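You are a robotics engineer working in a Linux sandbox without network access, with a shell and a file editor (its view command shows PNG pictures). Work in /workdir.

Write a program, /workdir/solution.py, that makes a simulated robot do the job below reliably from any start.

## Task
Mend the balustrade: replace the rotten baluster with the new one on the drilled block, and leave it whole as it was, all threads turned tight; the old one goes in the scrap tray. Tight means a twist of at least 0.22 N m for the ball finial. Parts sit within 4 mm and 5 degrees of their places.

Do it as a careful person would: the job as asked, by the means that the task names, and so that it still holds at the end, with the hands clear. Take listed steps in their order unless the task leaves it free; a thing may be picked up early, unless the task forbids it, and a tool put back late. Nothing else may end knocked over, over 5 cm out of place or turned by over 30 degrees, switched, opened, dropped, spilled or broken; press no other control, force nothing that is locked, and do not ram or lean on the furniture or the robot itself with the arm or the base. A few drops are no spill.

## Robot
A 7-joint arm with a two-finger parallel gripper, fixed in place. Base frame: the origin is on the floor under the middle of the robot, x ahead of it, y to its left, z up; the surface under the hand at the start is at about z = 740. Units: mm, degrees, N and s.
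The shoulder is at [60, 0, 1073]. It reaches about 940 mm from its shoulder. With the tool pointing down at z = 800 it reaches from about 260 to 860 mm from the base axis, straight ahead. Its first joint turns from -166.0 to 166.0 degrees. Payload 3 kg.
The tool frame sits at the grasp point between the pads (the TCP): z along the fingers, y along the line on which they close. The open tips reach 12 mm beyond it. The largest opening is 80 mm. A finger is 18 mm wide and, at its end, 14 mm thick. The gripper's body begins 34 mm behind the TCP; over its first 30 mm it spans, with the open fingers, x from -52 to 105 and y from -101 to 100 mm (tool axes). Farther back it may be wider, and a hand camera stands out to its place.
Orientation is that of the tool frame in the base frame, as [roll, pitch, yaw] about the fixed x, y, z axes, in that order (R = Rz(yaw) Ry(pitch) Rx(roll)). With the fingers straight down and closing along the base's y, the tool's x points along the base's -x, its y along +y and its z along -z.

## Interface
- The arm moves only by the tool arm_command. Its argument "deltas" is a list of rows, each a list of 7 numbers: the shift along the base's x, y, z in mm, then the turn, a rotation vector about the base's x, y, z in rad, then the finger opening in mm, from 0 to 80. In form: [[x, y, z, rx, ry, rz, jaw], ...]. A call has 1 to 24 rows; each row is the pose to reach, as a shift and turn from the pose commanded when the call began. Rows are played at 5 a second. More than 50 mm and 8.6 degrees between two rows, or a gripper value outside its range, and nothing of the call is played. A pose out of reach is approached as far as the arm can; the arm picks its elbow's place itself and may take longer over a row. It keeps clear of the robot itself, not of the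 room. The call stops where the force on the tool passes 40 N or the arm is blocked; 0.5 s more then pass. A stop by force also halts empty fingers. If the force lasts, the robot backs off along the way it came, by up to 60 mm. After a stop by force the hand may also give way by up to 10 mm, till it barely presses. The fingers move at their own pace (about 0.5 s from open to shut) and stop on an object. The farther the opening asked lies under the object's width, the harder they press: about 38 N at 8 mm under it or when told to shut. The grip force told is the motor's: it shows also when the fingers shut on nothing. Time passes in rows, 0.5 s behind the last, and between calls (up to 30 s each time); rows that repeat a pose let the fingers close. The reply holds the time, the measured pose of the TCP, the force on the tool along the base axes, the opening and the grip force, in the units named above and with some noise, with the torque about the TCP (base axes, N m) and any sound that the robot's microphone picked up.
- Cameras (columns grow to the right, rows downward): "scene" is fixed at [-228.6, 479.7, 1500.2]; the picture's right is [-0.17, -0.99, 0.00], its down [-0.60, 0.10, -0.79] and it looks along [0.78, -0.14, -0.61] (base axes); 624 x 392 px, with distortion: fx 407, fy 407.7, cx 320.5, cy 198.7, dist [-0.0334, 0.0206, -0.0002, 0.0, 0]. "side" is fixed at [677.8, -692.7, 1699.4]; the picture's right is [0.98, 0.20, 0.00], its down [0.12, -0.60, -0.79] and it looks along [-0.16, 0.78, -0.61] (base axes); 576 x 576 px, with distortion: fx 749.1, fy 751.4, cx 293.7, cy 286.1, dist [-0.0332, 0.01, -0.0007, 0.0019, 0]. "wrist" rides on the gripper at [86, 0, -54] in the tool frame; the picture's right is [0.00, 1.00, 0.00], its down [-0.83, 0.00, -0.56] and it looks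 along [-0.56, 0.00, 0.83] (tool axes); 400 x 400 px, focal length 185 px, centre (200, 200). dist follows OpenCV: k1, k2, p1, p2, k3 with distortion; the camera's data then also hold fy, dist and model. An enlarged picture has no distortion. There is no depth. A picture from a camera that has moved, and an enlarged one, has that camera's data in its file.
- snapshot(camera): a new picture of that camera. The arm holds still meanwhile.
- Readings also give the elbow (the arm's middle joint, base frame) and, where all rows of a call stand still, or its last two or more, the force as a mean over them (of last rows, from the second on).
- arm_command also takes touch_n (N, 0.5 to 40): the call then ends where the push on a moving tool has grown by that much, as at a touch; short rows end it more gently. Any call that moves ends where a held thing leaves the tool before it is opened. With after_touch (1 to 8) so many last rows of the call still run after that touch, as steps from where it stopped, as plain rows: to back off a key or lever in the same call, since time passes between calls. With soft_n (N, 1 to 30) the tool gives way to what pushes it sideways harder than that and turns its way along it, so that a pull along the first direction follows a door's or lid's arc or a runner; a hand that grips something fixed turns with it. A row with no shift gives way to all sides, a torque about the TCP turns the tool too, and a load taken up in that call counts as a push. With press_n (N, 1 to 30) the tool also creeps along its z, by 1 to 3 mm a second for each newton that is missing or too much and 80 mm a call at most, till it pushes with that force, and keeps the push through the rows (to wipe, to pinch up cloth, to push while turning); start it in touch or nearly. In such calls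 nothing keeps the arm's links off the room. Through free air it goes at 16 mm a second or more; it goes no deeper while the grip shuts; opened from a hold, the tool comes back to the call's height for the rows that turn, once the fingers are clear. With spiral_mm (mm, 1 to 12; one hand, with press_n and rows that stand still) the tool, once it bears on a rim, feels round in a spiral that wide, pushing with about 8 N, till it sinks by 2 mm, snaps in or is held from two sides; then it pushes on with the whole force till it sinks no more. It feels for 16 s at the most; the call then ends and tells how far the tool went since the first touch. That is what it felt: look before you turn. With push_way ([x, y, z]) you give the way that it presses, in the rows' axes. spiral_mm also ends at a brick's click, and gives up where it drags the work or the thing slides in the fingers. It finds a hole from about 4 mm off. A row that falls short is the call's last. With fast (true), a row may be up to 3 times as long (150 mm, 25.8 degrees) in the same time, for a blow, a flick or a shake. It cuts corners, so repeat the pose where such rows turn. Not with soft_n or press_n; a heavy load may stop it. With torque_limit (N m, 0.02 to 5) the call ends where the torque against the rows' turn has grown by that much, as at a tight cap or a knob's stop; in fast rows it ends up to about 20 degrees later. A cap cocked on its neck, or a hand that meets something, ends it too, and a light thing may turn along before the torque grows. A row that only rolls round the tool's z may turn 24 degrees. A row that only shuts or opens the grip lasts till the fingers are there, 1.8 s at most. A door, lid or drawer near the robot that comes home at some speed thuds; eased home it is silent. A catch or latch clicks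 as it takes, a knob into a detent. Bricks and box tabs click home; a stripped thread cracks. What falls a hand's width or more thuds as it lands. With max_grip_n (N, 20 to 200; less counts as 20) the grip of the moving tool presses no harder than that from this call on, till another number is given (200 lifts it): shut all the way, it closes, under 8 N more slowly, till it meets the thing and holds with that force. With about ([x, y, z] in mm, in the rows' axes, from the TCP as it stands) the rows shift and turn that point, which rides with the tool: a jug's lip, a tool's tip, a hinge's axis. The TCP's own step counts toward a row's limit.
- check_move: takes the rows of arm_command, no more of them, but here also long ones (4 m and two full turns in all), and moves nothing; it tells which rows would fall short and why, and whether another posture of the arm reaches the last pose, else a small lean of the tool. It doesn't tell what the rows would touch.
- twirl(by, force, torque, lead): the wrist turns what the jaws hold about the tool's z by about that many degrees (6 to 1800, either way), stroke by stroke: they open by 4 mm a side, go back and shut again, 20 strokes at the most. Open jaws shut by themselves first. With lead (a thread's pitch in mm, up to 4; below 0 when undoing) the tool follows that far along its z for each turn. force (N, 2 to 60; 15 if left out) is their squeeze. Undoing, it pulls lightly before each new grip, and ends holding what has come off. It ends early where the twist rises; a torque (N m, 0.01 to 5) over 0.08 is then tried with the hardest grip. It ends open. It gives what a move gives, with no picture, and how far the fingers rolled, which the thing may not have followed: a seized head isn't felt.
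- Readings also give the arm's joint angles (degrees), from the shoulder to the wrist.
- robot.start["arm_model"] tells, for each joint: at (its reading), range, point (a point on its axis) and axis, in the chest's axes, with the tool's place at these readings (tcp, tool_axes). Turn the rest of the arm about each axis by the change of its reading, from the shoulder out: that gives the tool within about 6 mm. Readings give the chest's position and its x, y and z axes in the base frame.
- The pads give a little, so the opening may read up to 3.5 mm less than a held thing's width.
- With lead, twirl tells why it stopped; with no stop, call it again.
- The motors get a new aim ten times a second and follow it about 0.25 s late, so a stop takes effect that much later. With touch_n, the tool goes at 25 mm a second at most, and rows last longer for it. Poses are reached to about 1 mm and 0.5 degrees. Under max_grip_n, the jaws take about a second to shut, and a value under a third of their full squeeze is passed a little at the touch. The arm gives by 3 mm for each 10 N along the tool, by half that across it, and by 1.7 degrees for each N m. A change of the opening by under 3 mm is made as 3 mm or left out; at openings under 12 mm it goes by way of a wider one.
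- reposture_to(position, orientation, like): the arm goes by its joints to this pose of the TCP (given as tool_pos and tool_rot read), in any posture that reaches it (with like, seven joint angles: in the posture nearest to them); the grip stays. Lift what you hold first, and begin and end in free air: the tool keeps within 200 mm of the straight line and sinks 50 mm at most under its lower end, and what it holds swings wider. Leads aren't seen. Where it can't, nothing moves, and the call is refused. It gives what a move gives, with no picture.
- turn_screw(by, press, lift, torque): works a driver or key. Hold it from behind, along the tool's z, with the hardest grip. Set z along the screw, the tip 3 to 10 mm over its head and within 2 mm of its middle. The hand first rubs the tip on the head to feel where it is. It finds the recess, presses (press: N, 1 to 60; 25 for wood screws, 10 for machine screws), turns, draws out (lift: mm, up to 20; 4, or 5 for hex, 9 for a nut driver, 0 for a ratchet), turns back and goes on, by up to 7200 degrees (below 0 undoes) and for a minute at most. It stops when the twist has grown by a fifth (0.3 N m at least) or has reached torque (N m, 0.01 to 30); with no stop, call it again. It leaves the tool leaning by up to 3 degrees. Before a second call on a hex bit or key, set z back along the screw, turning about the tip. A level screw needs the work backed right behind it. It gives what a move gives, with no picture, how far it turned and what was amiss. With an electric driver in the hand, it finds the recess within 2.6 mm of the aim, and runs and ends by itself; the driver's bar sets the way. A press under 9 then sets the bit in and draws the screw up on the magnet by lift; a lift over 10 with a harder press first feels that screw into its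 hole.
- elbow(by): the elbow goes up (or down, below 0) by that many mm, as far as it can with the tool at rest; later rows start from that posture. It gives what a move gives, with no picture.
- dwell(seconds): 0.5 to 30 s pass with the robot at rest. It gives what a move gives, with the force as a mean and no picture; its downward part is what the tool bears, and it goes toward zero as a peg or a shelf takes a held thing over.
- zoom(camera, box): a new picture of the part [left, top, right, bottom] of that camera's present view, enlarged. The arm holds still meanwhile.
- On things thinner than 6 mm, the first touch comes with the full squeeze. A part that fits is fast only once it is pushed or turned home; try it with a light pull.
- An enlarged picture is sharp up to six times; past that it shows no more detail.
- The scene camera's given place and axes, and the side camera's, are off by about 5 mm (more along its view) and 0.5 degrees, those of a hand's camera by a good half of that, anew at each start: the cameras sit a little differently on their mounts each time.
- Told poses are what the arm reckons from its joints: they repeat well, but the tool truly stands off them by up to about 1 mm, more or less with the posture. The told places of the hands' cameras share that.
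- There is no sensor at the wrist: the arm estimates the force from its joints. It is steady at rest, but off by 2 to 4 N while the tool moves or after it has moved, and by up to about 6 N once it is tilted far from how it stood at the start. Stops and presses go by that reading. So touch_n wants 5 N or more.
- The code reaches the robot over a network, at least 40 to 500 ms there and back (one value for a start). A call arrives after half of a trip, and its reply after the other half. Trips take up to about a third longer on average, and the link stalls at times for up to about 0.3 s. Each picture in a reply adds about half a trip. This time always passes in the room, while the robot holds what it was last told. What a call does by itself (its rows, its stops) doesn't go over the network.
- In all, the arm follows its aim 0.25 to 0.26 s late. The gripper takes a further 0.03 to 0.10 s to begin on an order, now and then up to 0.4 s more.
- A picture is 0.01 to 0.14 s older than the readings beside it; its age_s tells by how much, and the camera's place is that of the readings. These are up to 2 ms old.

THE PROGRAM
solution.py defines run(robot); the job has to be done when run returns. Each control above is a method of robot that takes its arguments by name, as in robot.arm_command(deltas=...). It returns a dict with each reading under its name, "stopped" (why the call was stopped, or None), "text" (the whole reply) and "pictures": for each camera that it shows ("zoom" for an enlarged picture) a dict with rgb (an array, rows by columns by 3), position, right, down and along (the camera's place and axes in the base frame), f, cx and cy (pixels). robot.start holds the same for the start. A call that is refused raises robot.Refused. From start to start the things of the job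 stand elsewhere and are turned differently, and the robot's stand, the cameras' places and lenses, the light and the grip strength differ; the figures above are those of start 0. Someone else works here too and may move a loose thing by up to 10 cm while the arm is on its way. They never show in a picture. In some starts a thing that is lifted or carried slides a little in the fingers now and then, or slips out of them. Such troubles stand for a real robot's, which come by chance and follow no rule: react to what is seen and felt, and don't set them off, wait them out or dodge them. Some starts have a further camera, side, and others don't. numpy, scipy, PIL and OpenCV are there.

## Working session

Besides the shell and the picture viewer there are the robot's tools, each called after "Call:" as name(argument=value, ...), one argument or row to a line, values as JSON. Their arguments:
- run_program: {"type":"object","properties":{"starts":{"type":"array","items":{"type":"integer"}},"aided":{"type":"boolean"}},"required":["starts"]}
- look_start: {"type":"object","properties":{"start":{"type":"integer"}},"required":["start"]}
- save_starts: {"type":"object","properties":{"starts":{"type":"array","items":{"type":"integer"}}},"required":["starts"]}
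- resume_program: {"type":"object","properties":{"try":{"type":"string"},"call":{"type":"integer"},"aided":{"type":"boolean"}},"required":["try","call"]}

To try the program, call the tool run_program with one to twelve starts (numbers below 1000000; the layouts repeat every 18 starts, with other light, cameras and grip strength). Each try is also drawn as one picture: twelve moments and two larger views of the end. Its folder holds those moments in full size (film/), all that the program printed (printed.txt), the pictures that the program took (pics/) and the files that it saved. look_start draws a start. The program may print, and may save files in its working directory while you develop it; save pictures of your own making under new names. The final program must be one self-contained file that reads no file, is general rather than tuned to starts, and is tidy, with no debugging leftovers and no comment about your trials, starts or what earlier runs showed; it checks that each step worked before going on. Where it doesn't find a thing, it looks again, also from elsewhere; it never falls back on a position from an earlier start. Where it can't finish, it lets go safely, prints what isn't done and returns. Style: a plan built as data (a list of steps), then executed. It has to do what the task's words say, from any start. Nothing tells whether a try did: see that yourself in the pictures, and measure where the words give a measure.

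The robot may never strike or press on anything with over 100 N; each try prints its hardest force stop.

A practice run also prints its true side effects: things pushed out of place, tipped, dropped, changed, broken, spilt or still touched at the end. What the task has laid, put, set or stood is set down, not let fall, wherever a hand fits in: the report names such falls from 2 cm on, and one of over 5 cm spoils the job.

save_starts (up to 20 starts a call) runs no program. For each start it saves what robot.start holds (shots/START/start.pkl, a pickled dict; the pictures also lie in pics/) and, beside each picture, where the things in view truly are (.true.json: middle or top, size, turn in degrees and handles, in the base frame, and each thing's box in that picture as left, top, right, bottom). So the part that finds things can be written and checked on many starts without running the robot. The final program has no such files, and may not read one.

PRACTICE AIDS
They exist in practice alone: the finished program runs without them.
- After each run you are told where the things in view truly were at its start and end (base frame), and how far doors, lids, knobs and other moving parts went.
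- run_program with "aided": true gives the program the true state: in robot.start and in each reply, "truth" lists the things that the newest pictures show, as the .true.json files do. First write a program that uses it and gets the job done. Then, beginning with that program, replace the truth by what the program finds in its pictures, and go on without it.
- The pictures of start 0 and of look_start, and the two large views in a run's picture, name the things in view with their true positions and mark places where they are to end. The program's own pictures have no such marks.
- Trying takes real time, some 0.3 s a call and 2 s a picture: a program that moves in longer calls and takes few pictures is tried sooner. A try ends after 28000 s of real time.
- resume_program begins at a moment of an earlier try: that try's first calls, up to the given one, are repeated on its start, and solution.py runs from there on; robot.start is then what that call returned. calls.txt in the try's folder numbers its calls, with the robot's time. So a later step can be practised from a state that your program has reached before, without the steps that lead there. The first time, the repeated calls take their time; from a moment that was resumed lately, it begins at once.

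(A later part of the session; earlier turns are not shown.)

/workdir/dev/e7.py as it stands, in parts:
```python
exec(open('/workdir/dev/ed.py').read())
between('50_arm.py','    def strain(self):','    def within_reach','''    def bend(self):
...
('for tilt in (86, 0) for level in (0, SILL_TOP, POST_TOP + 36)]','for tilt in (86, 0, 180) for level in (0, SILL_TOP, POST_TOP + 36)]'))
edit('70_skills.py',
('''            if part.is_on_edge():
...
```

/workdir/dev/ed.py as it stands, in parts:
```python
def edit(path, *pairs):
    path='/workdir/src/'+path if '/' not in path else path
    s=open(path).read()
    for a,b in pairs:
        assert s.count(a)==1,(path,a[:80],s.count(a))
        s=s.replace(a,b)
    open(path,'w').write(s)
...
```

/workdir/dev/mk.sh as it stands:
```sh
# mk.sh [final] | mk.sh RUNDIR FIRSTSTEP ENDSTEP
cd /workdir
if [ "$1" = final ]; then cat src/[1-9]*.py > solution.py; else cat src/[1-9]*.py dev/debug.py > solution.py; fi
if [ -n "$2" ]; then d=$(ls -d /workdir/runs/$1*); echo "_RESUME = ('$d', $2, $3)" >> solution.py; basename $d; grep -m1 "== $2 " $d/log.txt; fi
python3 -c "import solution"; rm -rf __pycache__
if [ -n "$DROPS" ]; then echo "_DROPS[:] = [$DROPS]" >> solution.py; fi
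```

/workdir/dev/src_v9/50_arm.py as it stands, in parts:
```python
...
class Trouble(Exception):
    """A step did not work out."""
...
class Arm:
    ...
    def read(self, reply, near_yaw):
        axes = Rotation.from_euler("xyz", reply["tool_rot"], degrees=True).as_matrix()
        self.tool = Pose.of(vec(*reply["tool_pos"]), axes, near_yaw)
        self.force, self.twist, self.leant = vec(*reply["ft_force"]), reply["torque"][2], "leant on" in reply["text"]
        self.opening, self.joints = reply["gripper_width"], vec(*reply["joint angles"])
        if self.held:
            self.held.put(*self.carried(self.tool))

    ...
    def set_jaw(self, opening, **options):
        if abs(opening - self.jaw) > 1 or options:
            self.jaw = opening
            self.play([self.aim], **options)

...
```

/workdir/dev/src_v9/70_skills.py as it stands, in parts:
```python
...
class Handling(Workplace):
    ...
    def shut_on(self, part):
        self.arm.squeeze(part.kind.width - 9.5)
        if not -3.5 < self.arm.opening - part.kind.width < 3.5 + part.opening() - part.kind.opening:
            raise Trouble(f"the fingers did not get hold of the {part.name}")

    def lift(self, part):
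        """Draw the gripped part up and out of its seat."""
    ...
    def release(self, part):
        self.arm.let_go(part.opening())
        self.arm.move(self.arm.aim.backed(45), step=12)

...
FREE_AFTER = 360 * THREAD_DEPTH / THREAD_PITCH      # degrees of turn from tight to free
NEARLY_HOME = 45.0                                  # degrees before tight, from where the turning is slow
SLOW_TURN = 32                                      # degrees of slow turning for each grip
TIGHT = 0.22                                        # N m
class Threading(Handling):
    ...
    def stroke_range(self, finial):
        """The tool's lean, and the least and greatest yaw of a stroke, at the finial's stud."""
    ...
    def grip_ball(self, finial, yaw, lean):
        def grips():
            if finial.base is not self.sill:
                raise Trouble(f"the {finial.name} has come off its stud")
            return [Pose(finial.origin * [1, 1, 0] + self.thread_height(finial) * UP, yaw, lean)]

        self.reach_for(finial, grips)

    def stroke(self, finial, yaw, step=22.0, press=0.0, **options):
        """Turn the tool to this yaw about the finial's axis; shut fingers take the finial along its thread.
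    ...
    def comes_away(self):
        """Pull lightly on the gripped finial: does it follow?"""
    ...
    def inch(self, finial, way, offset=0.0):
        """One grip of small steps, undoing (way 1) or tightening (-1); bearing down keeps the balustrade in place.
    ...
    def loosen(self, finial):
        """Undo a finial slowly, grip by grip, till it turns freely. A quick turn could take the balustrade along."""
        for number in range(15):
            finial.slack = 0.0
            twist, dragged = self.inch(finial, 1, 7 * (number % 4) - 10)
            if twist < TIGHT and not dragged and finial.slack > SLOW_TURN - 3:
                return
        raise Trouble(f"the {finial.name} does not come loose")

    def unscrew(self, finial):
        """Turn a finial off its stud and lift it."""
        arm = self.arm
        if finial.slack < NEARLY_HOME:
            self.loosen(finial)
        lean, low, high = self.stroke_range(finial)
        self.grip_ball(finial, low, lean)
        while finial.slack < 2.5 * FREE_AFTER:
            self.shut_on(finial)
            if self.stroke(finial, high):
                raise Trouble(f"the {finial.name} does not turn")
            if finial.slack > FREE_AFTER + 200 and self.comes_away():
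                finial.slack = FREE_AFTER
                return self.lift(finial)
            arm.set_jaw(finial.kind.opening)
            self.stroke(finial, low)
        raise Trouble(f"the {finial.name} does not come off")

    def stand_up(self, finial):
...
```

```bash
cd /workdir && cat dev/debug.py; cat dev/lg.sh; ls runs | awk -F_ '{print $1}' | uniq -c | tail -30; grep -h -i "torque\|twist" runs/08[0-6]*/log.txt | cut -c1-200 | sed 's/[0-9.-]\+/#/g' | sort | uniq -c | sort -rn | head -20
```

```text
# ======== development logging (not part of the solution)
import pickle, inspect, traceback, os
np.set_printoptions(precision=1, suppress=True, linewidth=200)
_S = dict(clock=0, n=0, calls=0, rec=[], truth=None, log=None, job=None, k=0)
def _log(*a):
    print('%5.1f #%d' % (_S['clock'], _S['calls']), *a, file=_S['log'], flush=True)
def _swivel(r):
    axes = Rotation.from_euler('xyz', r['tool_rot'], degrees=True).as_matrix()
    span = unit(Pose.of(vec(*r['tool_pos']), axes).wrist()[0] - SHOULDER); e = vec(*r['elbow']) - SHOULDER
    side = unit(np.cross(UP, span)); return math.degrees(math.atan2(e @ side, e @ np.cross(span, side)))
class _Robot:
    def __init__(s, r): s.r, s.start, s.Refused = r, r.start, r.Refused
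    def __getattr__(s, name):
        def call(**kw):
            r = getattr(s.r, name)(**kw); _S['calls'] += 1
            _S['clock'] = r.get('clock', _S['clock']); _S['truth'] = r.get('truth', _S['truth'])
            if name == 'check_move' and 'short' in r['text']: _log('   check', r['text'][-110:])
            if 'limit at 40' in (r.get('stopped') or ''): _log('   FORCE', r['stopped'])
            if name == 'reposture_to': _log('   reposture', r['joint angles'], r['stopped'])
            if name == 'arm_command':
                who = [f.function for f in inspect.stack()[3:9] if f.function not in ('_f', 'follow')]
                ex = [l for l in r['text'].split('\n') if l.startswith(('sound', 'heard', 'out of reach')) or 'leant' in l]
                _log('  ', '<'.join(who[:3]), len(kw['deltas']), {k: v for k, v in kw.items() if k != 'deltas'} or '', vec(*r['tool_pos']), 'F', vec(*r['ft_force']), 'Tz', r['torque'][2], 'w', r['gripper_width'], (r['stopped'] or '')[:90], r.get('sound', ''), *ex, 'J', ' '.join('%d' % a for a in r['joint angles']), 'sw %d' % _swivel(r))
            return r
        return call
_view = Eyes.view
def _v(self, name, pic):
    v = _view(self, name, pic); t = self.arm.tool; v.n = _S['n']; _S['n'] += 1
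    _S['rec'].append(dict(pic={**pic, 'position': v.told_eye}, p=t.position, R=t.axes, w=self.arm.opening, camera=name, truth=_S['truth'])); return v
Eyes.view = _v
_fit = fit
_fits = []
def fit(views, bodies, others, spread, *a, **k):
    before = bodies[0].pose(); who = [f.function for f in inspect.stack()[1:4]]
    cam = views[0].camera
    entry = dict(views=[v.n for v in views], bodies=[(b.name, *b.pose()) for b in bodies], others=[(b.name, *b.pose()) for b in others if b not in bodies], spread=spread, axes=a, cam=(cam.shift, cam.rotation, cam.bench_colour), who=who, guides=[float(s.origin[0]) if hasattr(s,'origin') else float(s.centre[0]) for s in bodies[0].solids] if bodies[0].name == 'guides' else None)
    r = _fit(views, bodies, others, spread, *a, **k); b = bodies[0]
    if who[0] in ('fit_held', 'search', 'find_rest'): return r
    return _note(views, bodies, entry, who, before, r)
_held = fit_held
def fit_held(view, part, others, tool):
    axes = tool.axes
    cam = view.camera; before = part.pose(); who = ['check_hold'] + [f.function for f in inspect.stack()[2:4]]
    entry = dict(views=[view.n], bodies=[(part.name, *before)], others=[(b.name, *b.pose()) for b in others if b is not part], spread=(3,.5,3,.3,3,.3), axes=(axes,), cam=(cam.shift, cam.rotation, cam.bench_colour), who=who, guides=None)
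    return _note([view], [part], entry, who, before, _held(view, part, others, tool))
def _note(views, bodies, entry, who, before, r):
    b = bodies[0]
    entry.update(after=[b.pose() for b in bodies], share=r); _fits.append(entry)
    tr = ''
    if _S['truth']:
        ts = [t for t in _S['truth'] if t.get('centre') and (b.name.split()[-1] in t['name'])]
        if ts:
            t = min(ts, key=lambda t: np.linalg.norm(vec(*t['centre']) - b.origin)); tr = 'true %s %s %s' % (t['centre'], t['yaw'], t.get('tilt'))
    _log('fit%d' % (len(_fits) - 1), '<'.join(who[:2]), 'v%d' % views[-1].n, b.name, len(bodies), '%.2f' % r, b.origin, 'yaw %.1f tilt %.1f' % (b.yaw(), b.tilt()), 'd', b.origin - before[0], tr)
    return r
_KINDS = {k: v for k, v in globals().items() if isinstance(v, Kind)}
class _P(pickle.Pickler):
    def persistent_id(s, o):
        if isinstance(o, _Robot): return 'robot'
        if isinstance(o, View): return 'view'
        if isinstance(o, type) and o.__name__ in globals() and globals()[o.__name__] is o and o.__module__ == Kind.__module__: return 'g:' + o.__name__
        for k, v in _KINDS.items():
            if o is v: return 'g:' + k
            if o is v.solids: return 's:' + k
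class _U(pickle.Unpickler):
    def persistent_load(s, i): return _S['robot'] if i == 'robot' else None if i == 'view' else _Job if i == 'g:Job' else globals()[i[2:]] if i[0] == 'g' else globals()[i[2:]].solids
_Job = Job
def _wrap(k, title, step):
    def f(job, *a):
        _S['job'] = job; _S['k'] = k; _log('==', k, title)
        if k > 1 and not os.path.exists('state%d.pkl' % k):
            globals()['Job'] = _Job
            with open('state%d.pkl' % k, 'wb') as o: _P(o).dump((job, _S['calls']))
        return step(job, *a)
    return f
PLAN = [(t, _wrap(k, t, s), *a) for k, (t, s, *a) in enumerate(PLAN)]
_RESUME = None
_DROPS = []
_LOST = None
_TABLE = None
_lift = Handling.lift
def _l(self, part):
    key = (part.name, part.base is self.sill)
    if _DROPS and _DROPS[0] == 'timed':
        rng = _S.setdefault('rng', np.random.default_rng(int(1000 * abs(sum(_S['robot'].start['joint angles']))) + int(_S['robot'].start['pictures']['wrist']['rgb'].sum()))); done = _S.setdefault('done', set())
        key = (part.name, _S['k'] > 7); _S['fuse'] = None
        if key not in done and rng.uniform() < _DROPS[1].get(part.name.split()[-1] + ('_back' if key[1] else ''), _DROPS[1].get(part.name.split()[-1], 0)): _S['fuse'] = int(1 + rng.exponential(8))
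        done.add(key)
    _lift(self, part)
    for d in list(_DROPS):
        if isinstance(d, tuple) and d[0] == part.name:
            _DROPS.remove(d); a = self.arm
            a.move(Pose(a.aim.position + vec(*d[1]), a.aim.yaw, a.aim.lean + d[2], a.aim.roll))
            a.held = None; a.lost = part; a.set_jaw(min(80, part.kind.width + 25)); raise Trouble('dropped ' + part.name)
Handling.lift = _l
_follow = Arm.follow
def _f(self, poses):
    if self.held and _S.get('fuse'):
        if _S['fuse'] <= len(poses):
            _follow(self, poses[:_S['fuse']]); _S['fuse'] = None; part = self.lost = self.held; self.held = None; part.fallen = True
            self.set_jaw(min(80, part.kind.width + 25)); raise Trouble('dropped %s at %s' % (part.name, self.tool.position.round()))
        _S['fuse'] -= len(poses)
    return _follow(self, poses)
Arm.follow = _f
_choose = Workplace.choose
def _c(self, options):
    r = _choose(self, options); _log('   choose', inspect.stack()[1].function, '%.0f' % r[0], r[1][0].angles); return r
Workplace.choose = _c
_attempt = attempt
def attempt(title, *actions):
    def guard(a):
        def g():
            try: a()
            except Trouble: raise
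            except Exception: print(traceback.format_exc()[-900:]); raise
        return g
    return _attempt(title, *map(guard, actions))
_run = run
_print = print
def print(*a, **k):
    if 'file' not in k: _print('%5.1f #%d !!' % (_S['clock'], _S['calls']), *a, file=_S['log'], flush=True)
    _print(*a, **k)
def run(robot):
    _S['log'] = open('log.txt', 'w')
    try:
        _S['robot'] = r = _Robot(robot)
        global _RESUME, _LOST
        if _TABLE: _RESUME, _LOST = _TABLE[min(_TABLE, key=lambda t: abs(t - robot.start['clock']))]
        if _RESUME:
            job, _S['calls'] = _U(open('%s/state%d.pkl' % _RESUME[:2], 'rb')).load()
            job.views = []; job.blocked = []; job.random = np.random.default_rng(0); job.eyes.offsets = getattr(job.eyes, 'offsets', []); job.eyes.first = [job.eyes.snapshot('scene')]; job.arm.pick_lean = 0; job.arm.joints = vec(*robot.start['joint angles'])
            if not getattr(job, 'first_stand', None): job.first_stand = _U(open('%s/state2.pkl' % _RESUME[0], 'rb')).load()[0].sill
            if _LOST:
                a = job.arm; a.read(robot.start, azimuth(vec(*robot.start['tool_pos'])) + 45); a.aim = a.tool; a.jaw = 80; job.parts[_LOST].base = None; job.parts[_LOST].fallen = True; a.move(a.aim.backed(45)); job.find_anew(job.parts[_LOST])
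            globals()['Job'] = lambda robot: job
            PLAN[:] = PLAN[_RESUME[1]:_RESUME[2]]
        _run(r)
    except Exception: print(traceback.format_exc()[-900:])
    finally: pickle.dump(_S['rec'], open('rec.pkl', 'wb')); pickle.dump(_fits, open('fits.pkl', 'wb')); _S['log'].close()
# lg.sh RUN [from-step] : compact log
d=$(ls -d /workdir/runs/$1*|head -1); awk -v k="== ${2:-}" 'index($0,k){f=1} f' $d/log.txt | grep -v 'search<' | grep -v 'stroke<' | grep -v 'rate<' | sed -E 's/ Tz [-0-9.]+//; s/ +/ /g; s/\[ /[/g' | cut -c1-${W:-170}
     12 068
      4 069
      1 070
     12 071
      1 072
      1 073
     12 074
      1 075
      1 076
      1 077
     12 078
      1 079
      1 080
      1 081
      1 082
     12 083
      1 084
      1 085
     12 086
      1 087
      1 088
      1 089
      1 090
      1 091
      1 092
      1 093
      1 094
      1 095
     12 096
      1 097
     33 # ##    spin_down<tighten<screw_on # {'torque_limit': #} [# # #] F [# #  #] Tz # w #   J # # # # # # # sw #
     18 # ##    spin_down<tighten<screw_on # {'torque_limit': #} [# # #] F [#  #  #] Tz # w #   J # # # # # # # sw #
     14 # ##    spin_down<tighten<screw_on # {'torque_limit': #} [# # #] F [# # #] Tz # w #   J # # # # # # # sw #
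      9 # ##    spin_down<tighten<screw_on # {'torque_limit': #} [# # #] F [ # #  #] Tz # w #   J # # # # # # # sw #
      7 # ##    spin_down<tighten<screw_on # {'torque_limit': #} [#  # #] F [#  #  #] Tz # w #   J # # # # # # # sw #
      6 # ##    spin_down<tighten<screw_on # {'torque_limit': #} [#  # #] F [# #  #] Tz # w #   J # # # # # # # sw #
      6 # ##    spin_down<tighten<screw_on # {'torque_limit': #} [ # #  #] F [ # # #] Tz # w #   J # # # # # # # sw #
      5 # ##    spin_down<tighten<screw_on # {'torque_limit': #} [# # #] F [#  # #] Tz # w #   J # # # # # # # sw #
      4 # ##    spin_down<tighten<screw_on # {'torque_limit': #} [# # #] F [# #   #] Tz # w #   J # # # # # # # sw #
      4 # ##    spin_down<tighten<screw_on # {'torque_limit': #} [# # # ] F [#  #  #] Tz # w #   J # # # # # # # sw #
      4 # ##    spin_down<tighten<screw_on # {'torque_limit': #} [# #  #] F [#  #  #] Tz # w #   J # # # # # # # sw #
      4 # ##    spin_down<tighten<screw_on # {'torque_limit': #} [ # #  #] F [#  #  #] Tz # w #   J # # # # # # # sw #
      4 # ##    spin_down<tighten<screw_on # {'torque_limit': #} [ # #  #] F [ #  # #] Tz # w #   J # # # # # # # sw #
      3 # ##    spin_down<tighten<screw_on # {'torque_limit': #} [# # #] F [# #  # ] Tz # w #   J # # # # # # # sw #
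      3 # ##    spin_down<tighten<screw_on # {'torque_limit': #} [# # #] F [#  #  #] Tz # w # stopped in row #: the torque grew by the amount asked; the commanded pose is no
      3 # ##    spin_down<tighten<screw_on # {'torque_limit': #} [# # #] F [#  #   #] Tz # w #   J # # # # # # # sw #
      3 # ##    spin_down<tighten<screw_on # {'torque_limit': #} [# # #] F [ # # #] Tz # w #   J # # # # # # # sw #
      3 # ##    spin_down<tighten<screw_on # {'torque_limit': #} [# # #] F [ #  #  #] Tz # w #   J # # # # # # # sw #
      3 # ##    spin_down<tighten<screw_on # {'torque_limit': #} [# # # ] F [# # #] Tz # w #   J # # # # # # # sw #
      3 # ##    spin_down<tighten<screw_on # {'torque_limit': #} [# # # ] F [# #  #] Tz # w #   J # # # # # # # sw #
```

```bash
cd /workdir && cat runs/0{68,71,74,78,83,86}_*/log.txt | grep -c "torque_limit"; for d in runs/0{68,71,74,78,83,86}_*; do n=$(grep -c "torque_limit" $d/log.txt); s=$(grep "torque_limit" $d/log.txt | grep -c "torque grew"); echo -n "$(basename $d | cut -c1-3,10-):$n/$s "; done; echo; grep -B1 -A8 "torque grew" runs/083_start50[1-2]/log.txt runs/086_start514/log.txt 2>/dev/null | cut -c1-200 | sed 's/runs.0[0-9]*_start[0-9]*.log.txt//' | head -50; grep -h "unscrew<" runs/086_start513/log.txt | cut -c1-170 | head -50
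```

```text
864
068209:14/0 068210:14/0 068211:42/0 068212:14/0 068213:0/0 068214:14/0 068215:15/1 068216:14/0 068217:0/0 068218:0/0 068219:14/0 068220:14/1 071301:42/0 071302:14/1 071303:14/0 071304:15/4 071305:14/0 071306:14/1 071307:24/0 071308:24/3 071309:14/0 071310:14/1 071311:7/0 071312:23/0 0741003:37/1 0741004:14/0 0741005:15/1 0741006:14/0 0741007:0/0 0741008:14/0 074313:0/0 074314:23/0 074315:14/0 074316:27/0 074317:14/0 074318:15/4 078403:20/1 078404:0/0 078405:0/0 078406:27/0 078407:14/0 078408:0/0 078409:37/0 078410:0/0 078411:0/0 078412:0/0 078413:14/0 078415:0/0 083501:/0 083502:/0 083503:/0 083504:/0 083505:/0 083506:/0 083507:/0 083508:/0 083509:/0 083510:/0 083511:/0 083512:/0 086513:8/2 086514:31/6 086515:15/1 086516:14/0 086517:41/1 086518:14/1 086519:0/0 086520:14/0 086521:14/1 086522:15/2 086523:0/0 086524:25/1 
-977.8 #420    spin_down<tighten<screw_on 8 {'max_grip_n': 200} [761.1 366.1 976.8] F [-0.1  1.2 -0.1] Tz -0.07 w 32.6   J 17 55 16 50 -3 74 -80 sw -14
:980.2 #421    spin_down<tighten<screw_on 20 {'torque_limit': 0.3} [760.9 366.4 976.7] F [-1.2 -2.1 -0.4] Tz 0.27 w 32.6 stopped in row 6: the torque grew by the amount asked;
-981.4 #422    let_go<release<spin_down 1  [760.9 366.5 976.8] F [ 0.9 -1.2 -0.2] Tz 0.28 w 51.7   J 20 47 9 63 0 61 -42 sw -7
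-983.0 #423    move<release<spin_down 4  [ 758.2  359.1 1020.6] F [ 0.5  0.5 -1.2] Tz -0.02 w 51.7   J 19 44 10 62 0 66 -42 sw -7
-983.0 #423    choose reach_for 22 [43.7 10.   0. ]
-984.9 #424    hop<travel<reach_for 4  [ 753.3  359.2 1041. ] F [ 0.6 -0.8 -0.1] Tz -0.01 w 51.7   J 23 40 4 66 0 63 -16 sw -3
-984.9 #425 fit136 confirm<locate v80 sill 8 0.86 [803.8 238.5 740.6] yaw 108.3 tilt 0.1 d [ 0.4 -1.1  0.7] 
-984.9 #425 fit137 confirm<locate v80 second finial 1 0.94 [761.3 366.5 977.6] yaw 108.3 tilt 0.2 d [-0.6  0.9  0.2] 
-986.6 #426    hop<reach_for<grip_ball 2  [ 755.8  361.6 1018.6] F [ 0.5 -0.2  0.2] Tz 0.01 w 51.7   J 23 42 4 66 0 61 -17 sw -3
-989.6 #427    reach_for<grip_ball<inch 9 {'touch_n': 8} [761.7 366.6 977.2] F [0.  0.3 1.5] Tz 0.12 w 51.7   J 23 45 4 66 0 58 -16 sw -3
--
-1060.5 #461    spin_down<tighten<screw_on 8 {'max_grip_n': 200} [762.4 366.6 976. ] F [-1.6  0.8  1.3] Tz -0.09 w 32.6   J 17 54 16 50 -3 73 -75 sw -13
:1062.3 #462    spin_down<tighten<screw_on 18 {'torque_limit': 0.3} [762.3 366.6 975.9] F [ 0.  -1.2  1.8] Tz 0.2 w 32.6 stopped in row 5: the torque grew by the amount asked;
-1063.5 #463    let_go<release<spin_down 1  [762.3 366.6 975.8] F [-0.4 -1.   1.1] Tz 0.2 w 51.7   J 19 48 10 62 -1 62 -43 sw -8
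-1065.1 #464    move<release<spin_down 4  [ 759.6  358.8 1019.9] F [1.7 1.2 0.7] Tz 0.09 w 51.7   J 19 45 11 61 0 66 -43 sw -7
-1065.1 #464    choose reach_for 20 [43.6 10.   0. ]
-1067.1 #465    hop<travel<reach_for 4  [ 753.3  358.6 1040.5] F [-0.1  0.   0.1] Tz -0.1 w 51.7   J 23 40 5 65 0 64 -16 sw -3
-1067.1 #466 fit144 confirm<locate v85 sill 8 0.90 [804.5 238.1 740.7] yaw 108.0 tilt 0.1 d [ 0.1 -0.4  0. ] 
-1067.1 #466 fit145 confirm<locate v85 second finial 1 0.92 [762.6 366.3 975.9] yaw 108.1 tilt 0.5 d [0.1 0.5 0.2] 
-1068.8 #467    hop<reach_for<grip_ball 2  [ 757.5  361.2 1017.5] F [1.2 1.  0.6] Tz -0.03 w 51.7   J 23 42 5 65 0 62 -16 sw -3
-1071.8 #468    reach_for<grip_ball<inch 9 {'touch_n': 8} [762.1 366.2 976.4] F [2.1 0.1 2.2] Tz 0.17 w 51.7   J 23 46 5 66 -1 58 -16 sw -3
--
-1142.2 #502    spin_down<tighten<screw_on 8 {'max_grip_n': 200} [762.9 365.6 974.3] F [-1.2  0.4  1.9] Tz 0.11 w 32.6   J 16 54 16 51 -4 72 -75 sw -14
:1145.2 #503    spin_down<tighten<screw_on 18 {'torque_limit': 0.3} [763.  365.9 974.1] F [0.  2.  0.9] Tz 0.1 w 32.6 stopped in row 9: the torque grew by the amount asked; th
-1146.4 #504    let_go<release<spin_down 1  [763.1 365.8 974.1] F [0.9 1.2 1.3] Tz 0.12 w 51.7   J 24 46 4 66 0 57 -12 sw -2
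-1148.0 #505    move<release<spin_down 4  [ 756.7  361.2 1018.4] F [2.1 1.1 1.5] Tz 0.34 w 51.7   J 24 42 4 66 0 61 -12 sw -2
-1148.0 #505    choose reach_for 18 [43.5 10.   0. ]
-1149.4 #506    hop<travel<reach_for 1  [ 754.5  358.2 1038.2] F [-0.5  0.8  0.5] Tz 0.23 w 51.7   J 23 41 5 65 0 64 -16 sw -3
-1149.4 #507 fit152 confirm<locate v90 sill 8 0.92 [805.2 237.6 740.3] yaw 107.9 tilt 0.1 d [ 0.  -0.6 -0.2] 
-1149.4 #507 fit153 confirm<locate v90 second finial 1 0.94 [763.7 366.  973.6] yaw 107.9 tilt 0.6 d [-0.1  0.3  0.2] 
-1151.2 #508    hop<reach_for<grip_ball 2  [ 757.7  361.2 1014.1] F [0.3 0.3 2.5] Tz 0.08 w 51.7   J 23 42 5 66 0 61 -16 sw -3
-1154.2 #509    reach_for<grip_ball<inch 9 {'touch_n': 8} [763.5 365.7 973.3] F [-0.6  0.   0.4] Tz -0.04 w 51.7   J 23 46 5 65 -1 58 -16 sw -4
--
-1198.0 #535    spin_down<tighten<screw_on 8 {'max_grip_n': 200} [763.8 365.7 973.4] F [1.1 0.9 0.4] Tz 0.01 w 32.6   J 17 55 15 49 -3 73 -75 sw -13
:1200.1 #536    spin_down<tighten<screw_on 18 {'torque_limit': 0.3} [763.2 365.7 973.3] F [1.7 0.5 3. ] Tz 0.05 w 32.6 stopped in row 7: the torque grew by the amount asked; t
-1201.1 #537    let_go<release<spin_down 1  [763.1 365.8 973.1] F [-0.1  0.6  2.5] Tz 0.02 w 52.4   J 21 47 7 64 0 60 -32 sw -5
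-1202.7 #538    move<release<spin_down 4  [ 758.9  359.3 1017.7] F [-0.6  1.  -0.1] Tz -0.11 w 52.4   J 21 43 7 63 0 64 -32 sw -5
-1202.7 #538    choose reach_for 17 [43.5 10.   0. ]
-1204.3 #539    hop<travel<reach_for 2  [ 755.   358.2 1036.7] F [-0.1  1.1  1.1] Tz 0.08 w 52.4   J 23 40 4 66 0 63 -16 sw -3
-1204.3 #540 fit160 confirm<locate v95 sill 8 0.88 [805.  237.5 740.5] yaw 107.9 tilt 0.1 d [-0.7 -0.8  0.2] 
-1204.3 #540 fit161 confirm<locate v95 second finial 1 0.94 [763.4 365.8 973.1] yaw 107.9 tilt 0.7 d [-0.1  0.6  0.3] 
-1206.2 #541    hop<reach_for<grip_ball 2  [ 757.5  360.9 1013.5] F [-0.2 -0.4  2. ] Tz 0.13 w 52.4   J 23 42 4 67 0 60 -16 sw -3
-1209.2 #542    reach_for<grip_ball<inch 9 {'touch_n': 8} [763.1 365.5 972.1] F [0.5 1.1 1.4] Tz 0.26 w 52.4   J 24 46 4 66 0 57 -16 sw -3
--
-1239.5 #564    spin_down<tighten<screw_on 8 {'max_grip_n': 200} [764.2 366.1 972.5] F [-2.8  0.4  0.5] Tz 0.0 w 33.0   J 17 55 15 50 -3 72 -75 sw -13
:1241.7 #565    spin_down<tighten<screw_on 18 {'torque_limit': 0.3} [763.5 366.2 972.3] F [-2.5  0.6  0.7] Tz 0.21 w 33.0 stopped in row 6: the torque grew by the amount asked
-1242.9 #566    let_go<release<spin_down 1  [763.6 366.1 972.4] F [0.6 0.7 0.8] Tz 0.18 w 52.0   J 21 47 7 64 0 59 -31 sw -5
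-1244.5 #567    move<release<spin_down 4  [ 759.3  359.5 1016. ] F [ 0.6 -0.1  1.3] Tz -0.07 w 52.0   J 21 43 7 64 0 63 -31 sw -5
-1244.5 #567    choose reach_for 17 [43.5 10.   0. ]
-1246.0 #568    hop<travel<reach_for 2  [ 756.5  358.5 1036.1] F [1.  1.2 1. ] Tz 0.22 w 52.0   J 23 41 4 65 0 63 -16 sw -3
109.5 #58    unscrew<take_off_finial<f 8 {'max_grip_n': 200} [591.  465.2 970. ] F [-1.6  1.6  0.2] Tz -0.15 w 32.6   J 53 34 -15 85 10 61 94 sw 9
113.0 #59    unscrew<take_off_finial<f 14  [591.  465.5 971.5] F [0.7 1.3 2.1] Tz -0.12 w 32.6   J 16 37 32 85 -21 63 -178 sw -21
114.1 #60    unscrew<take_off_finial<f 1  [590.9 465.5 971.4] F [0.4 1.5 2.1] Tz -0.16 w 52.5   J 16 37 32 85 -21 63 -178 sw -21
117.5 #61    unscrew<take_off_finial<f 14  [591.1 464.8 970.6] F [-0.5  1.3  2.2] Tz -0.1 w 52.5   J 53 34 -15 85 10 61 94 sw 10
120.0 #62    unscrew<take_off_finial<f 8 {'max_grip_n': 200} [591.1 464.6 970.9] F [0.6 0.7 0.9] Tz -0.21 w 33.6   J 53 34 -15 85 10 61 94 sw 9
123.5 #63    unscrew<take_off_finial<f 14  [590.8 464.6 971.9] F [ 0.  -0.5  1.7] Tz -0.11 w 33.6   J 16 37 32 85 -21 63 -178 sw -21
124.5 #64    unscrew<take_off_finial<f 1  [590.8 464.6 971.9] F [-0.2  0.2  1.6] Tz -0.14 w 51.5   J 16 37 32 85 -21 63 -178 sw -21
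128.0 #65    unscrew<take_off_finial<f 14  [590.9 465.5 972. ] F [0.4 2.1 0.2] Tz -0.17 w 51.5   J 53 34 -16 85 10 61 94 sw 10
130.5 #66    unscrew<take_off_finial<f 8 {'max_grip_n': 200} [590.9 465.2 971.9] F [0.5 2.1 1. ] Tz -0.2 w 32.6   J 53 34 -16 85 10 61 94 sw 10
133.9 #67    unscrew<take_off_finial<f 14  [591.4 465.3 973. ] F [ 2.6  2.6 -0.5] Tz 0.07 w 32.6   J 16 37 32 85 -21 63 -178 sw -21
135.0 #68    unscrew<take_off_finial<f 1  [590.5 465.1 973.2] F [ 1.   3.1 -1.1] Tz 0.05 w 51.8   J 16 37 32 85 -21 63 -178 sw -21
138.5 #69    unscrew<take_off_finial<f 14  [591.  464.6 973.2] F [0.9 0.7 0.2] Tz -0.17 w 51.8   J 53 33 -15 85 9 61 95 sw 9
140.9 #70    unscrew<take_off_finial<f 8 {'max_grip_n': 200} [591.3 464.9 973.3] F [0.6 0.8 0.2] Tz -0.16 w 33.0   J 53 34 -15 85 9 61 94 sw 9
144.3 #71    unscrew<take_off_finial<f 14  [591.  465.  974.5] F [-0.4  2.3  0.6] Tz 0.11 w 32.6   J 17 37 31 85 -20 63 -179 sw -20
145.4 #72    unscrew<take_off_finial<f 1  [591.  464.9 974.6] F [-0.1  2.   0.6] Tz 0.07 w 51.8   J 17 37 31 85 -20 63 -179 sw -20
148.9 #73    unscrew<take_off_finial<f 14  [591.6 464.2 974.1] F [1.  1.  0.5] Tz -0.01 w 51.8   J 53 33 -15 85 9 61 95 sw 9
151.1 #74    unscrew<take_off_finial<f 8 {'max_grip_n': 200} [591.5 464.5 974.3] F [1.1 1.5 2. ] Tz -0.03 w 33.3   J 53 33 -15 85 9 61 94 sw 9
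154.6 #75    unscrew<take_off_finial<f 14  [590.9 464.7 975.4] F [-0.4  1.1  0.2] Tz -0.02 w 33.3   J 17 36 31 85 -20 63 -178 sw -20
155.7 #76    unscrew<take_off_finial<f 1  [590.9 464.7 975.4] F [-0.1  0.2  0.3] Tz -0.01 w 52.2   J 17 36 31 85 -20 63 -178 sw -20
159.2 #77    unscrew<take_off_finial<f 14  [590.8 464.7 975. ] F [ 0.2 -0.5  2.2] Tz -0.08 w 52.2   J 53 33 -15 85 9 61 95 sw 9
161.6 #78    unscrew<take_off_finial<f 8 {'max_grip_n': 200} [591.1 465.  975.2] F [ 0.  -1.3  2.6] Tz -0.13 w 32.6   J 53 33 -15 85 9 61 94 sw 9
165.0 #79    unscrew<take_off_finial<f 14  [591.1 464.8 976.2] F [-1.3  3.3  0.4] Tz -0.07 w 32.6   J 17 36 31 85 -20 63 -179 sw -20
166.1 #80    unscrew<take_off_finial<f 1  [591.1 464.8 976.3] F [-0.9  2.9  0.3] Tz -0.1 w 52.5   J 17 36 30 85 -20 63 -179 sw -20
169.6 #81    unscrew<take_off_finial<f 14  [591.2 464.6 975.9] F [-0.7  0.4  0.5] Tz -0.12 w 52.5   J 53 33 -15 85 9 62 94 sw 9
171.8 #82    unscrew<take_off_finial<f 8 {'max_grip_n': 200} [591.  464.8 976.3] F [-0.9  0.8  1. ] Tz -0.11 w 33.0   J 53 33 -15 85 9 62 94 sw 9
175.4 #83    unscrew<take_off_finial<f 14  [591.4 465.  977.5] F [ 0.6  0.9 -0.4] Tz -0.18 w 33.0   J 17 36 31 84 -20 63 -179 sw -20
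176.4 #84    unscrew<take_off_finial<f 1  [591.4 465.  977.5] F [ 1.   0.4 -0.6] Tz -0.15 w 51.8   J 17 36 31 84 -20 63 -179 sw -20
179.9 #85    unscrew<take_off_finial<f 14  [591.  464.2 977. ] F [-0.7  1.8  1.9] Tz -0.13 w 51.8   J 53 33 -15 85 9 61 94 sw 9
182.3 #86    unscrew<take_off_finial<f 8 {'max_grip_n': 200} [590.9 464.4 977.1] F [-1.5  2.3  1.8] Tz -0.16 w 33.6   J 53 33 -15 85 9 61 94 sw 9
185.8 #87    unscrew<take_off_finial<f 14  [590.5 464.8 977.5] F [-1.2  2.2  0.2] Tz -0.07 w 33.6   J 17 36 31 84 -20 63 -179 sw -20
186.8 #88    unscrew<take_off_finial<f 1  [590.6 464.9 977.5] F [-1.5  2.2  0.7] Tz -0.09 w 51.5   J 17 36 31 85 -20 63 -179 sw -20
190.3 #89    unscrew<take_off_finial<f 14  [591.2 464.6 977.2] F [0.6 2.4 0.8] Tz 0.0 w 51.5   J 53 33 -15 85 9 62 95 sw 9
192.5 #90    unscrew<take_off_finial<f 8 {'max_grip_n': 200} [591.  464.8 977.4] F [1.3 2.9 1.1] Tz -0.01 w 32.3   J 53 33 -15 85 9 62 94 sw 9
196.0 #91    unscrew<take_off_finial<f 14  [590.8 464.5 977.5] F [0.  1.8 0.7] Tz -0.1 w 32.3   J 17 36 30 85 -19 63 -179 sw -19
257.1 #130    unscrew<take_off_finial<f 8 {'max_grip_n': 200} [751.  247.1 970.3] F [0.  1.4 1.6] Tz 0.04 w 33.3   J 35 41 -22 76 15 65 92 sw 16
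260.5 #131    unscrew<take_off_finial<f 14  [751.3 246.9 971.1] F [-1.7  2.5  0.6] Tz -0.15 w 33.0   J 2 41 23 75 -17 66 -181 sw -17
261.6 #132    unscrew<take_off_finial<f 1  [751.2 246.9 971.1] F [-1.5  3.7 -0.6] Tz -0.26 w 52.2   J 2 41 23 75 -17 66 -181 sw -17
265.2 #133    unscrew<take_off_finial<f 14  [750.9 247.2 971.4] F [-1.7  1.7 -0.2] Tz 0.07 w 52.2   J 36 41 -23 76 16 65 92 sw 16
268.2 #134    unscrew<take_off_finial<f 8 {'max_grip_n': 200} [750.9 247.1 971.3] F [-1.4  1.7 -0.4] Tz 0.08 w 32.6   J 36 41 -23 76 16 65 91 sw 16
271.7 #135    unscrew<take_off_finial<f 14  [750.9 246.6 972.5] F [ 0.3  0.1 -1. ] Tz 0.02 w 32.6   J 2 41 25 75 -18 66 -181 sw -18
273.1 #136    unscrew<take_off_finial<f 1  [750.7 247.1 972.6] F [ 0.   2.1 -0.8] Tz -0.01 w 52.5   J 2 41 25 75 -18 66 -181 sw -18
276.6 #137    unscrew<take_off_finial<f 14  [751.  247.1 972.9] F [-1.   2.5  0.6] Tz -0.16 w 52.5   J 36 41 -24 75 16 66 91 sw 17
278.8 #138    unscrew<take_off_finial<f 8 {'max_grip_n': 200} [750.4 246.9 972.1] F [-1.4  3.   1.1] Tz -0.16 w 33.0   J 36 41 -24 76 16 66 91 sw 17
282.4 #139    unscrew<take_off_finial<f 14  [751.4 247.1 973.1] F [ 0.5 -0.1  1.1] Tz -0.11 w 33.0   J 2 41 24 75 -17 66 -181 sw -18
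283.7 #140    unscrew<take_off_finial<f 1  [751.4 247.1 973.1] F [0.1 0.9 1.1] Tz -0.08 w 51.8   J 2 41 24 75 -17 66 -181 sw -18
287.1 #141    unscrew<take_off_finial<f 14  [751.3 246.8 973.4] F [-0.8  2.   0.6] Tz 0.06 w 51.8   J 35 40 -22 76 15 65 92 sw 16
289.4 #142    unscrew<take_off_finial<f 8 {'max_grip_n': 200} [751.  246.9 973.4] F [-1.   2.8 -0.4] Tz 0.07 w 32.6   J 35 40 -22 76 15 65 92 sw 16
292.9 #143    unscrew<take_off_finial<f 14  [751.2 247.2 974.6] F [ 0.6 -0.3  0.6] Tz -0.09 w 32.6   J 2 41 24 75 -17 66 -181 sw -18
293.9 #144    unscrew<take_off_finial<f 1  [751.1 247.2 974.6] F [0.2 0.4 0.4] Tz -0.09 w 51.5   J 2 41 24 75 -17 66 -181 sw -18
297.4 #145    unscrew<take_off_finial<f 14  [751.2 247.1 974.5] F [0.6 1.3 2.4] Tz -0.17 w 51.5   J 35 40 -22 75 15 66 92 sw 16cat: 'runs/083_*/log.txt': No such file or directory
grep: runs/083_start501/log.txt: No such file or directory
grep: runs/083_start501/log.txt: No such file or directory
grep: runs/083_start502/log.txt: No such file or directory
grep: runs/083_start502/log.txt: No such file or directory
grep: runs/083_start503/log.txt: No such file or directory
grep: runs/083_start503/log.txt: No such file or directory
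grep: runs/083_start504/log.txt: No such file or directory
grep: runs/083_start504/log.txt: No such file or directory
grep: runs/083_start505/log.txt: No such file or directory
grep: runs/083_start505/log.txt: No such file or directory
grep: runs/083_start506/log.txt: No such file or directory
grep: runs/083_start506/log.txt: No such file or directory
grep: runs/083_start507/log.txt: No such file or directory
grep: runs/083_start507/log.txt: No such file or directory
grep: runs/083_start508/log.txt: No such file or directory
grep: runs/083_start508/log.txt: No such file or directory
grep: runs/083_start509/log.txt: No such file or directory
grep: runs/083_start509/log.txt: No such file or directory
grep: runs/083_start510/log.txt: No such file or directory
grep: runs/083_start510/log.txt: No such file or directory
grep: runs/083_start511/log.txt: No such file or directory
grep: runs/083_start511/log.txt: No such file or directory
grep: runs/083_start512/log.txt: No such file or directory
grep: runs/083_start512/log.txt: No such file or directory
```

```bash
cd /workdir && cat dev/ed.py && python3 - <<'EOF'
exec(open('/workdir/dev/ed.py').read())
edit('70_skills.py', ('''        for number in range(15):
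            finial.slack = 0.0
            twist, dragged = self.inch(finial, 1, 7 * (number % 4) - 10)
            if twist < TIGHT and not dragged and finial.slack > SLOW_TURN - 3:
                return
        raise Trouble(f"the {finial.name} does not come loose")

    def unscrew(self, finial):
        """Turn a finial off its stud and lift it."""
        arm = self.arm
        if finial.slack < NEARLY_HOME:
            self.loosen(finial)
        lean, low, high = self.stroke_range(finial)
        self.grip_ball(finial, low, lean)
        while finial.slack < 2.5 * FREE_AFTER:
            self.shut_on(finial)
            if self.stroke(finial, high):
                raise Trouble(f"the {finial.name} does not turn")
            if finial.slack > FREE_AFTER + 200 and self.comes_away():
                finial.slack = FREE_AFTER
                return self.lift(finial)
            arm.set_jaw(finial.kind.opening)
            self.stroke(finial, low)
        raise Trouble(f"the {finial.name} does not come off")
''', '''        slack = finial.slack
        for number in range(15):
            twist, dragged = self.inch(finial, 1, 7 * (number % 4) - 10)
            if twist < TIGHT and not dragged and finial.slack > slack + SLOW_TURN - 3:
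                return
            finial.slack = slack
        raise Trouble(f"the {finial.name} does not come loose")

    def spin_up(self, finial):
        """Turn a finial up its thread in quick strokes, till it is free or the twist rises. Returns whether it is free."""
        lean, low, high = self.stroke_range(finial)
        self.grip_ball(finial, low, lean)
        while finial.slack < 2.5 * FREE_AFTER:
            self.shut_on(finial)
            if self.stroke(finial, high, torque_limit=0.4):
                break
            if finial.slack > FREE_AFTER + 200 and self.comes_away():
                return True
            self.arm.set_jaw(finial.kind.opening)
            self.stroke(finial, low)
        self.release(finial)
        return False

    def try_pull(self, finial):
        """Grip a finial at the top of its stud, and keep hold of it if it is free. Returns whether it is."""
        lean, low, high = self.stroke_range(finial)
        self.grip_ball(finial, (low + high) / 2, lean)
        self.shut_on(finial)
        free = self.comes_away()
        if not free:
            self.release(finial)
        return free

    def unscrew(self, finial):
        """Turn a finial off its stud and lift it. One that has dropped onto the stud won't turn, but it comes away."""
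        for _ in range(6):
            free = finial.slack >= FREE_AFTER and self.try_pull(finial)
            if not free:
                self.loosen(finial)
                free = self.spin_up(finial)
            if free:
                finial.slack = FREE_AFTER
                return self.lift(finial)
        raise Trouble(f"the {finial.name} does not come off")
'''))
edit('70_skills.py', ('''"""Turn a finial up its thread in quick strokes, till it is free or the twist rises. Returns whether it is free."""''',
 '''"""Turn a finial up its thread in quick strokes. Returns whether it came free before the twist rose."""'''))
EOF
awk 'length>120' src/*.py; sh dev/mk.sh; grep -n "NEARLY_HOME" src/*.py
```

```text
def edit(path, *pairs):
    path='/workdir/src/'+path if '/' not in path else path
    s=open(path).read()
    for a,b in pairs:
        assert s.count(a)==1,(path,a[:80],s.count(a))
        s=s.replace(a,b)
    open(path,'w').write(s)
def between(path,start,end,new):
    path='/workdir/src/'+path
    s=open(path).read(); assert s.count(start)==1,(start,s.count(start)); i=s.index(start); j=s.index(end,i+1) if end else len(s)
    open(path,'w').write(s[:i]+new+s[j:])
src/70_skills.py:420:NEARLY_HOME = 45.0                                  # degrees before tight, from where the turning is slow
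src/70_skills.py:595:            stopped = self.stroke(finial, max(low, high - finial.slack + NEARLY_HOME - 5), torque_limit=0.3)
src/70_skills.py:596:            if stopped or finial.slack < NEARLY_HOME:
src/70_skills.py:604:            if finial.slack > NEARLY_HOME:
```

Call:
run_program(
  starts=[621],
)

```text
start 621: the program ran to its end; ended at 1067 s after 634 calls; force stops 0; side effects: none; picture: runs/098_start621/film.png
truly, at the start (base frame, mm): balustrade sill middle [671.0, 356.0, 846.0], turned -54.0 degrees; baluster middle [624.0, 422.0, 841.0], turned -54.0 degrees; baluster middle [409.0, 327.0, 829.0], turned -57.0 degrees; baluster middle [687.0, 335.0, 841.0], turned -54.0 degrees; baluster middle [719.0, 291.0, 841.0], turned -54.0 degrees; drilled rail middle [671.0, 356.0, 913.0], turned -54.0 degrees; handrail middle [671.0, 356.0, 931.0], turned -54.0 degrees; ball finial middle [592.0, 465.0, 965.0], turned -54.0 degrees; ball finial middle [751.0, 248.0, 965.0], turned -54.0 degrees; rotten baluster middle [655.0, 378.0, 841.0], turned -54.0 degrees; scrap tray top [183.0, 748.0, 744.0], turned -45.0 degrees
truly, at the end (base frame, mm): balustrade sill middle [672.0, 357.0, 846.0], turned -54.0 degrees; baluster middle [624.0, 422.0, 841.0], turned -54.0 degrees; baluster middle [656.0, 378.0, 841.0], turned 66.0 degrees; baluster middle [688.0, 335.0, 841.0], turned -54.0 degrees; baluster middle [720.0, 291.0, 841.0], turned -54.0 degrees; drilled rail middle [672.0, 356.0, 913.0], turned -54.0 degrees; handrail middle [672.0, 356.0, 931.0], turned -54.0 degrees; ball finial middle [592.0, 466.0, 965.0], turned 39.0 degrees; ball finial middle [752.0, 248.0, 965.0], turned -97.0 degrees; rotten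 baluster middle [178.0, 745.0, 757.0], turned 136.0 degrees; scrap tray top [183.0, 748.0, 744.0], turned -45.0 degrees
The second finial is tight; it held 0.61 N m.
The first finial is tight; it held 0.36 N m.
The balustrade is mended.
```

```bash
cd /workdir; grep -n "!!\|torque grew\|try_pull" runs/098_start621/log.txt | cut -c1-200; grep -c "spin_up.*torque_limit" runs/098_start621/log.txt; grep -n -A12 "comes_away<spin_up" runs/098_start621/log.txt | cut -c1-170 | head -40
```

```text
362:662.0 #340    spin_down<tighten<screw_on 14 {'torque_limit': 0.3} [592.2 468.1 973.5] F [ 0.8 -0.7  1.4] Tz 0.07 w 32.6 stopped in row 5: the torque grew by the amount asked; the commanded pose is
400:710.7 #373    spin_down<tighten<screw_on 13 {'torque_limit': 0.3} [592.9 470.1 971.9] F [ 0.5  1.3 -1.6] Tz 0.1 w 32.0 stopped in row 9: the torque grew by the amount asked; the commanded pose is 
501:810.2 #459 !! The second finial is tight; it held 0.61 N m.
671:1034.7 #610 !! The first finial is tight; it held 0.36 N m.
702:1066.8 #634 !! The balustrade is mended.
18
73:156.2 #72    move<comes_away<spin_up 1  [751.5 249.  981.1] F [ 0.1 -0.3 -1.6] Tz 0.08 w 32.0   J -4 44 35 74 -25 69 -177 sw -26
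74:156.9 #73    move<comes_away<spin_up 1  [751.5 249.5 979.2] F [ 0.4 -0.4  0.4] Tz 0.15 w 32.0   J -4 44 35 74 -26 69 -177 sw -27
75-158.6 #74    pull<lift<_l 5 {'touch_n': 9} [751.  249.1 994.3] F [ 0.   0.5 -1.2] Tz 0.07 w 32.0   J -4 43 35 73 -25 71 -177 sw -26
76-160.2 #75    hop<carry_aside<lift 5  [ 678.7  196.2 1009.1] F [ 0.9  0.2 -1.3] Tz 0.19 w 32.0   J -17 25 40 99 -19 61 -180 sw -18
77-160.2 #76    choose parking 155 [183.9  -0.3   0.1]
78-168.3 #77    hop<travel<set_down 24  [300.3 489.9 854.5] F [ 1.  -0.4 -0.8] Tz -0.02 w 32.0   J 22 26 40 127 -29 36 -100 sw -19
79-169.5 #78    hop<travel<set_down 3  [300.  490.2 824.6] F [ 1.4 -0.1  0.5] Tz 0.03 w 32.0   J 24 30 37 126 -33 33 -96 sw -20
80-169.5 #79 fit9 check_hold<set_down v16 first finial 1 0.96 [301.1 491.5 825.4] yaw 100.2 tilt 1.2 d [1.4 1.4 1.5] 
81-170.9 #80    move<set_down<take_off_finial 1  [298.5 488.5 818.4] F [ 0.6  1.2 -0.6] Tz 0.27 w 32.0   J 26 30 35 127 -35 31 -95 sw -20
82-174.2 #81    set_down<take_off_finial<f 10 {'touch_n': 6} [298.8 488.6 769.4] F [ 0.3 -0.2  0.9] Tz 0.04 w 32.0 stopped in row 10: the force on the tool changed by as 
83-175.2 #82    let_go<release<set_down 1  [298.8 488.6 769.4] F [0.5 0.2 0.2] Tz 0.05 w 52.0   J 30 36 29 124 -41 27 -90 sw -21
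84-176.6 #83    move<release<set_down 4  [298.  487.5 813.7] F [ 1.5  0.1 -1. ] Tz -0.03 w 52.0   J 26 30 35 127 -36 31 -94 sw -20
85-176.6 #83 == 3 unscrew the second finial
86-176.6 #83    choose reach_for 17 [60.2  0.   0. ]
--
151:304.8 #144    move<comes_away<spin_up 1  [591.1 467.  981.3] F [-0.6  0.  -1.2] Tz -0.05 w 32.0   J 2 46 54 82 -38 71 -170 sw -40
152:305.5 #145    move<comes_away<spin_up 1  [591.  466.9 980. ] F [0.  0.5 2.3] Tz -0.03 w 32.0   J 2 46 54 82 -38 70 -170 sw -40
153-307.2 #146    pull<lift<_l 5 {'touch_n': 9} [591.5 466.1 994.8] F [-0.9  2.1 -0.8] Tz -0.07 w 32.0   J 2 45 54 81 -37 72 -170 sw -39
154-308.8 #147    hop<carry_aside<lift 5  [ 518.7  412.3 1009.5] F [ 1.3  1.2 -0.4] Tz 0.05 w 32.0   J -15 31 66 106 -32 64 -168 sw -31
155-308.8 #148    choose parking 183 [130.8   0.2  -0.1]
156-312.7 #149    hop<travel<set_down 11  [ 536.1  427.3 1219.8] F [ 1.3  0.  -2.9] Tz 0.02 w 32.0   J -6 29 67 74 -27 93 -174 sw -34
157-314.9 #150    reposture [25.3, 16.8, 20.7, 75.4, -6.0, 88.8, -186.1] None
158-316.1 #151    reposture [39.1, 16.0, 3.6, 75.6, -1.1, 88.4, -188.8] None
159-321.9 #152    hop<travel<set_down 24  [330.4 663.4 857.4] F [ 1.  -0.3 -1.2] Tz 0.12 w 32.0   J 71 44 -4 85 4 50 -76 sw 3
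160-323.5 #153    hop<travel<set_down 5  [300.2 689.9 825.9] F [ 1.1 -0.7 -0.7] Tz 0.18 w 32.0   J 76 49 -6 80 6 50 -63 sw 5
161-323.5 #154 fit18 check_hold<set_down v22 second finial 1 0.95 [301.4 691.  827.4] yaw 26.2 tilt 1.7 d [1.4 1.  3. ] 
162-324.9 #155    move<set_down<take_off_finial 1  [298.3 688.8 818.5] F [ 0.5 -0.3 -0.4] Tz 0.1 w 32.0   J 75 50 -5 80 8 49 -64 sw 5
163-328.0 #156    set_down<take_off_finial<f 10 {'touch_n': 6} [298.9 688.8 768.8] F [ 0.7 -2.2  2.2] Tz 0.17 w 32.0   J 74 55 -4 78 7 46 -64 sw 5
164-329.4 #157    let_go<release<set_down 1  [298.9 688.5 768.7] F [ 1.4 -0.1 -3. ] Tz 0.21 w 52.0   J 74 55 -4 78 7 46 -64 sw 5
```

```bash
cd /workdir && python3 - <<'EOF'
exec(open('/workdir/dev/ed.py').read())
edit('/workdir/dev/debug.py', ("job.parts[_LOST].fallen = True; a.move", "job.parts[_LOST].fallen = True; job.parts[_LOST].slack = FREE_AFTER; a.move"))
EOF
sh dev/mk.sh 098_start621 2 4; echo "_LOST='first finial'" >> solution.py
```

```text
098_start621
 31.7 #16 == 2 unscrew the first finial
```

Call:
resume_program(
  try="096_start621",
  call=76,
)

```text
start 621: the program ran to its end; ended at 371 s after 100 calls; force stops 0; side effects: none; picture: runs/099_start621/film.png
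truly, at the start (base frame, mm): balustrade sill middle [671.0, 356.0, 846.0], turned -54.0 degrees; baluster middle [624.0, 422.0, 841.0], turned -54.0 degrees; baluster middle [409.0, 327.0, 829.0], turned -57.0 degrees; baluster middle [687.0, 335.0, 841.0], turned -54.0 degrees; baluster middle [719.0, 291.0, 841.0], turned -54.0 degrees; drilled rail middle [671.0, 356.0, 913.0], turned -54.0 degrees; handrail middle [671.0, 356.0, 931.0], turned -54.0 degrees; ball finial middle [592.0, 465.0, 965.0], turned -54.0 degrees; ball finial middle [751.0, 248.0, 965.0], turned -54.0 degrees; rotten baluster middle [655.0, 378.0, 841.0], turned -54.0 degrees; scrap tray top [183.0, 748.0, 744.0], turned -45.0 degrees
truly, at the end (base frame, mm): balustrade sill middle [672.0, 357.0, 846.0], turned -54.0 degrees; baluster middle [624.0, 422.0, 841.0], turned -54.0 degrees; baluster middle [409.0, 327.0, 829.0], turned -57.0 degrees; baluster middle [688.0, 335.0, 841.0], turned -54.0 degrees; baluster middle [720.0, 292.0, 841.0], turned -54.0 degrees; drilled rail middle [671.0, 357.0, 913.0], turned -54.0 degrees; handrail middle [671.0, 357.0, 931.0], turned -54.0 degrees; ball finial middle [280.0, 469.0, 763.0], turned -69.0 degrees; ball finial middle [299.0, 709.0, 763.0], turned 143.0 degrees; rotten baluster middle [656.0, 379.0, 841.0], turned -54.0 degrees; scrap tray top [183.0, 748.0, 744.0], turned -45.0 degrees; drilled block middle [409.0, 327.0, 752.0], turned -57.0 degrees; scrap tray middle [183.0, 748.0, 755.0], turned -45.0 degrees
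The balustrade is mended.
```

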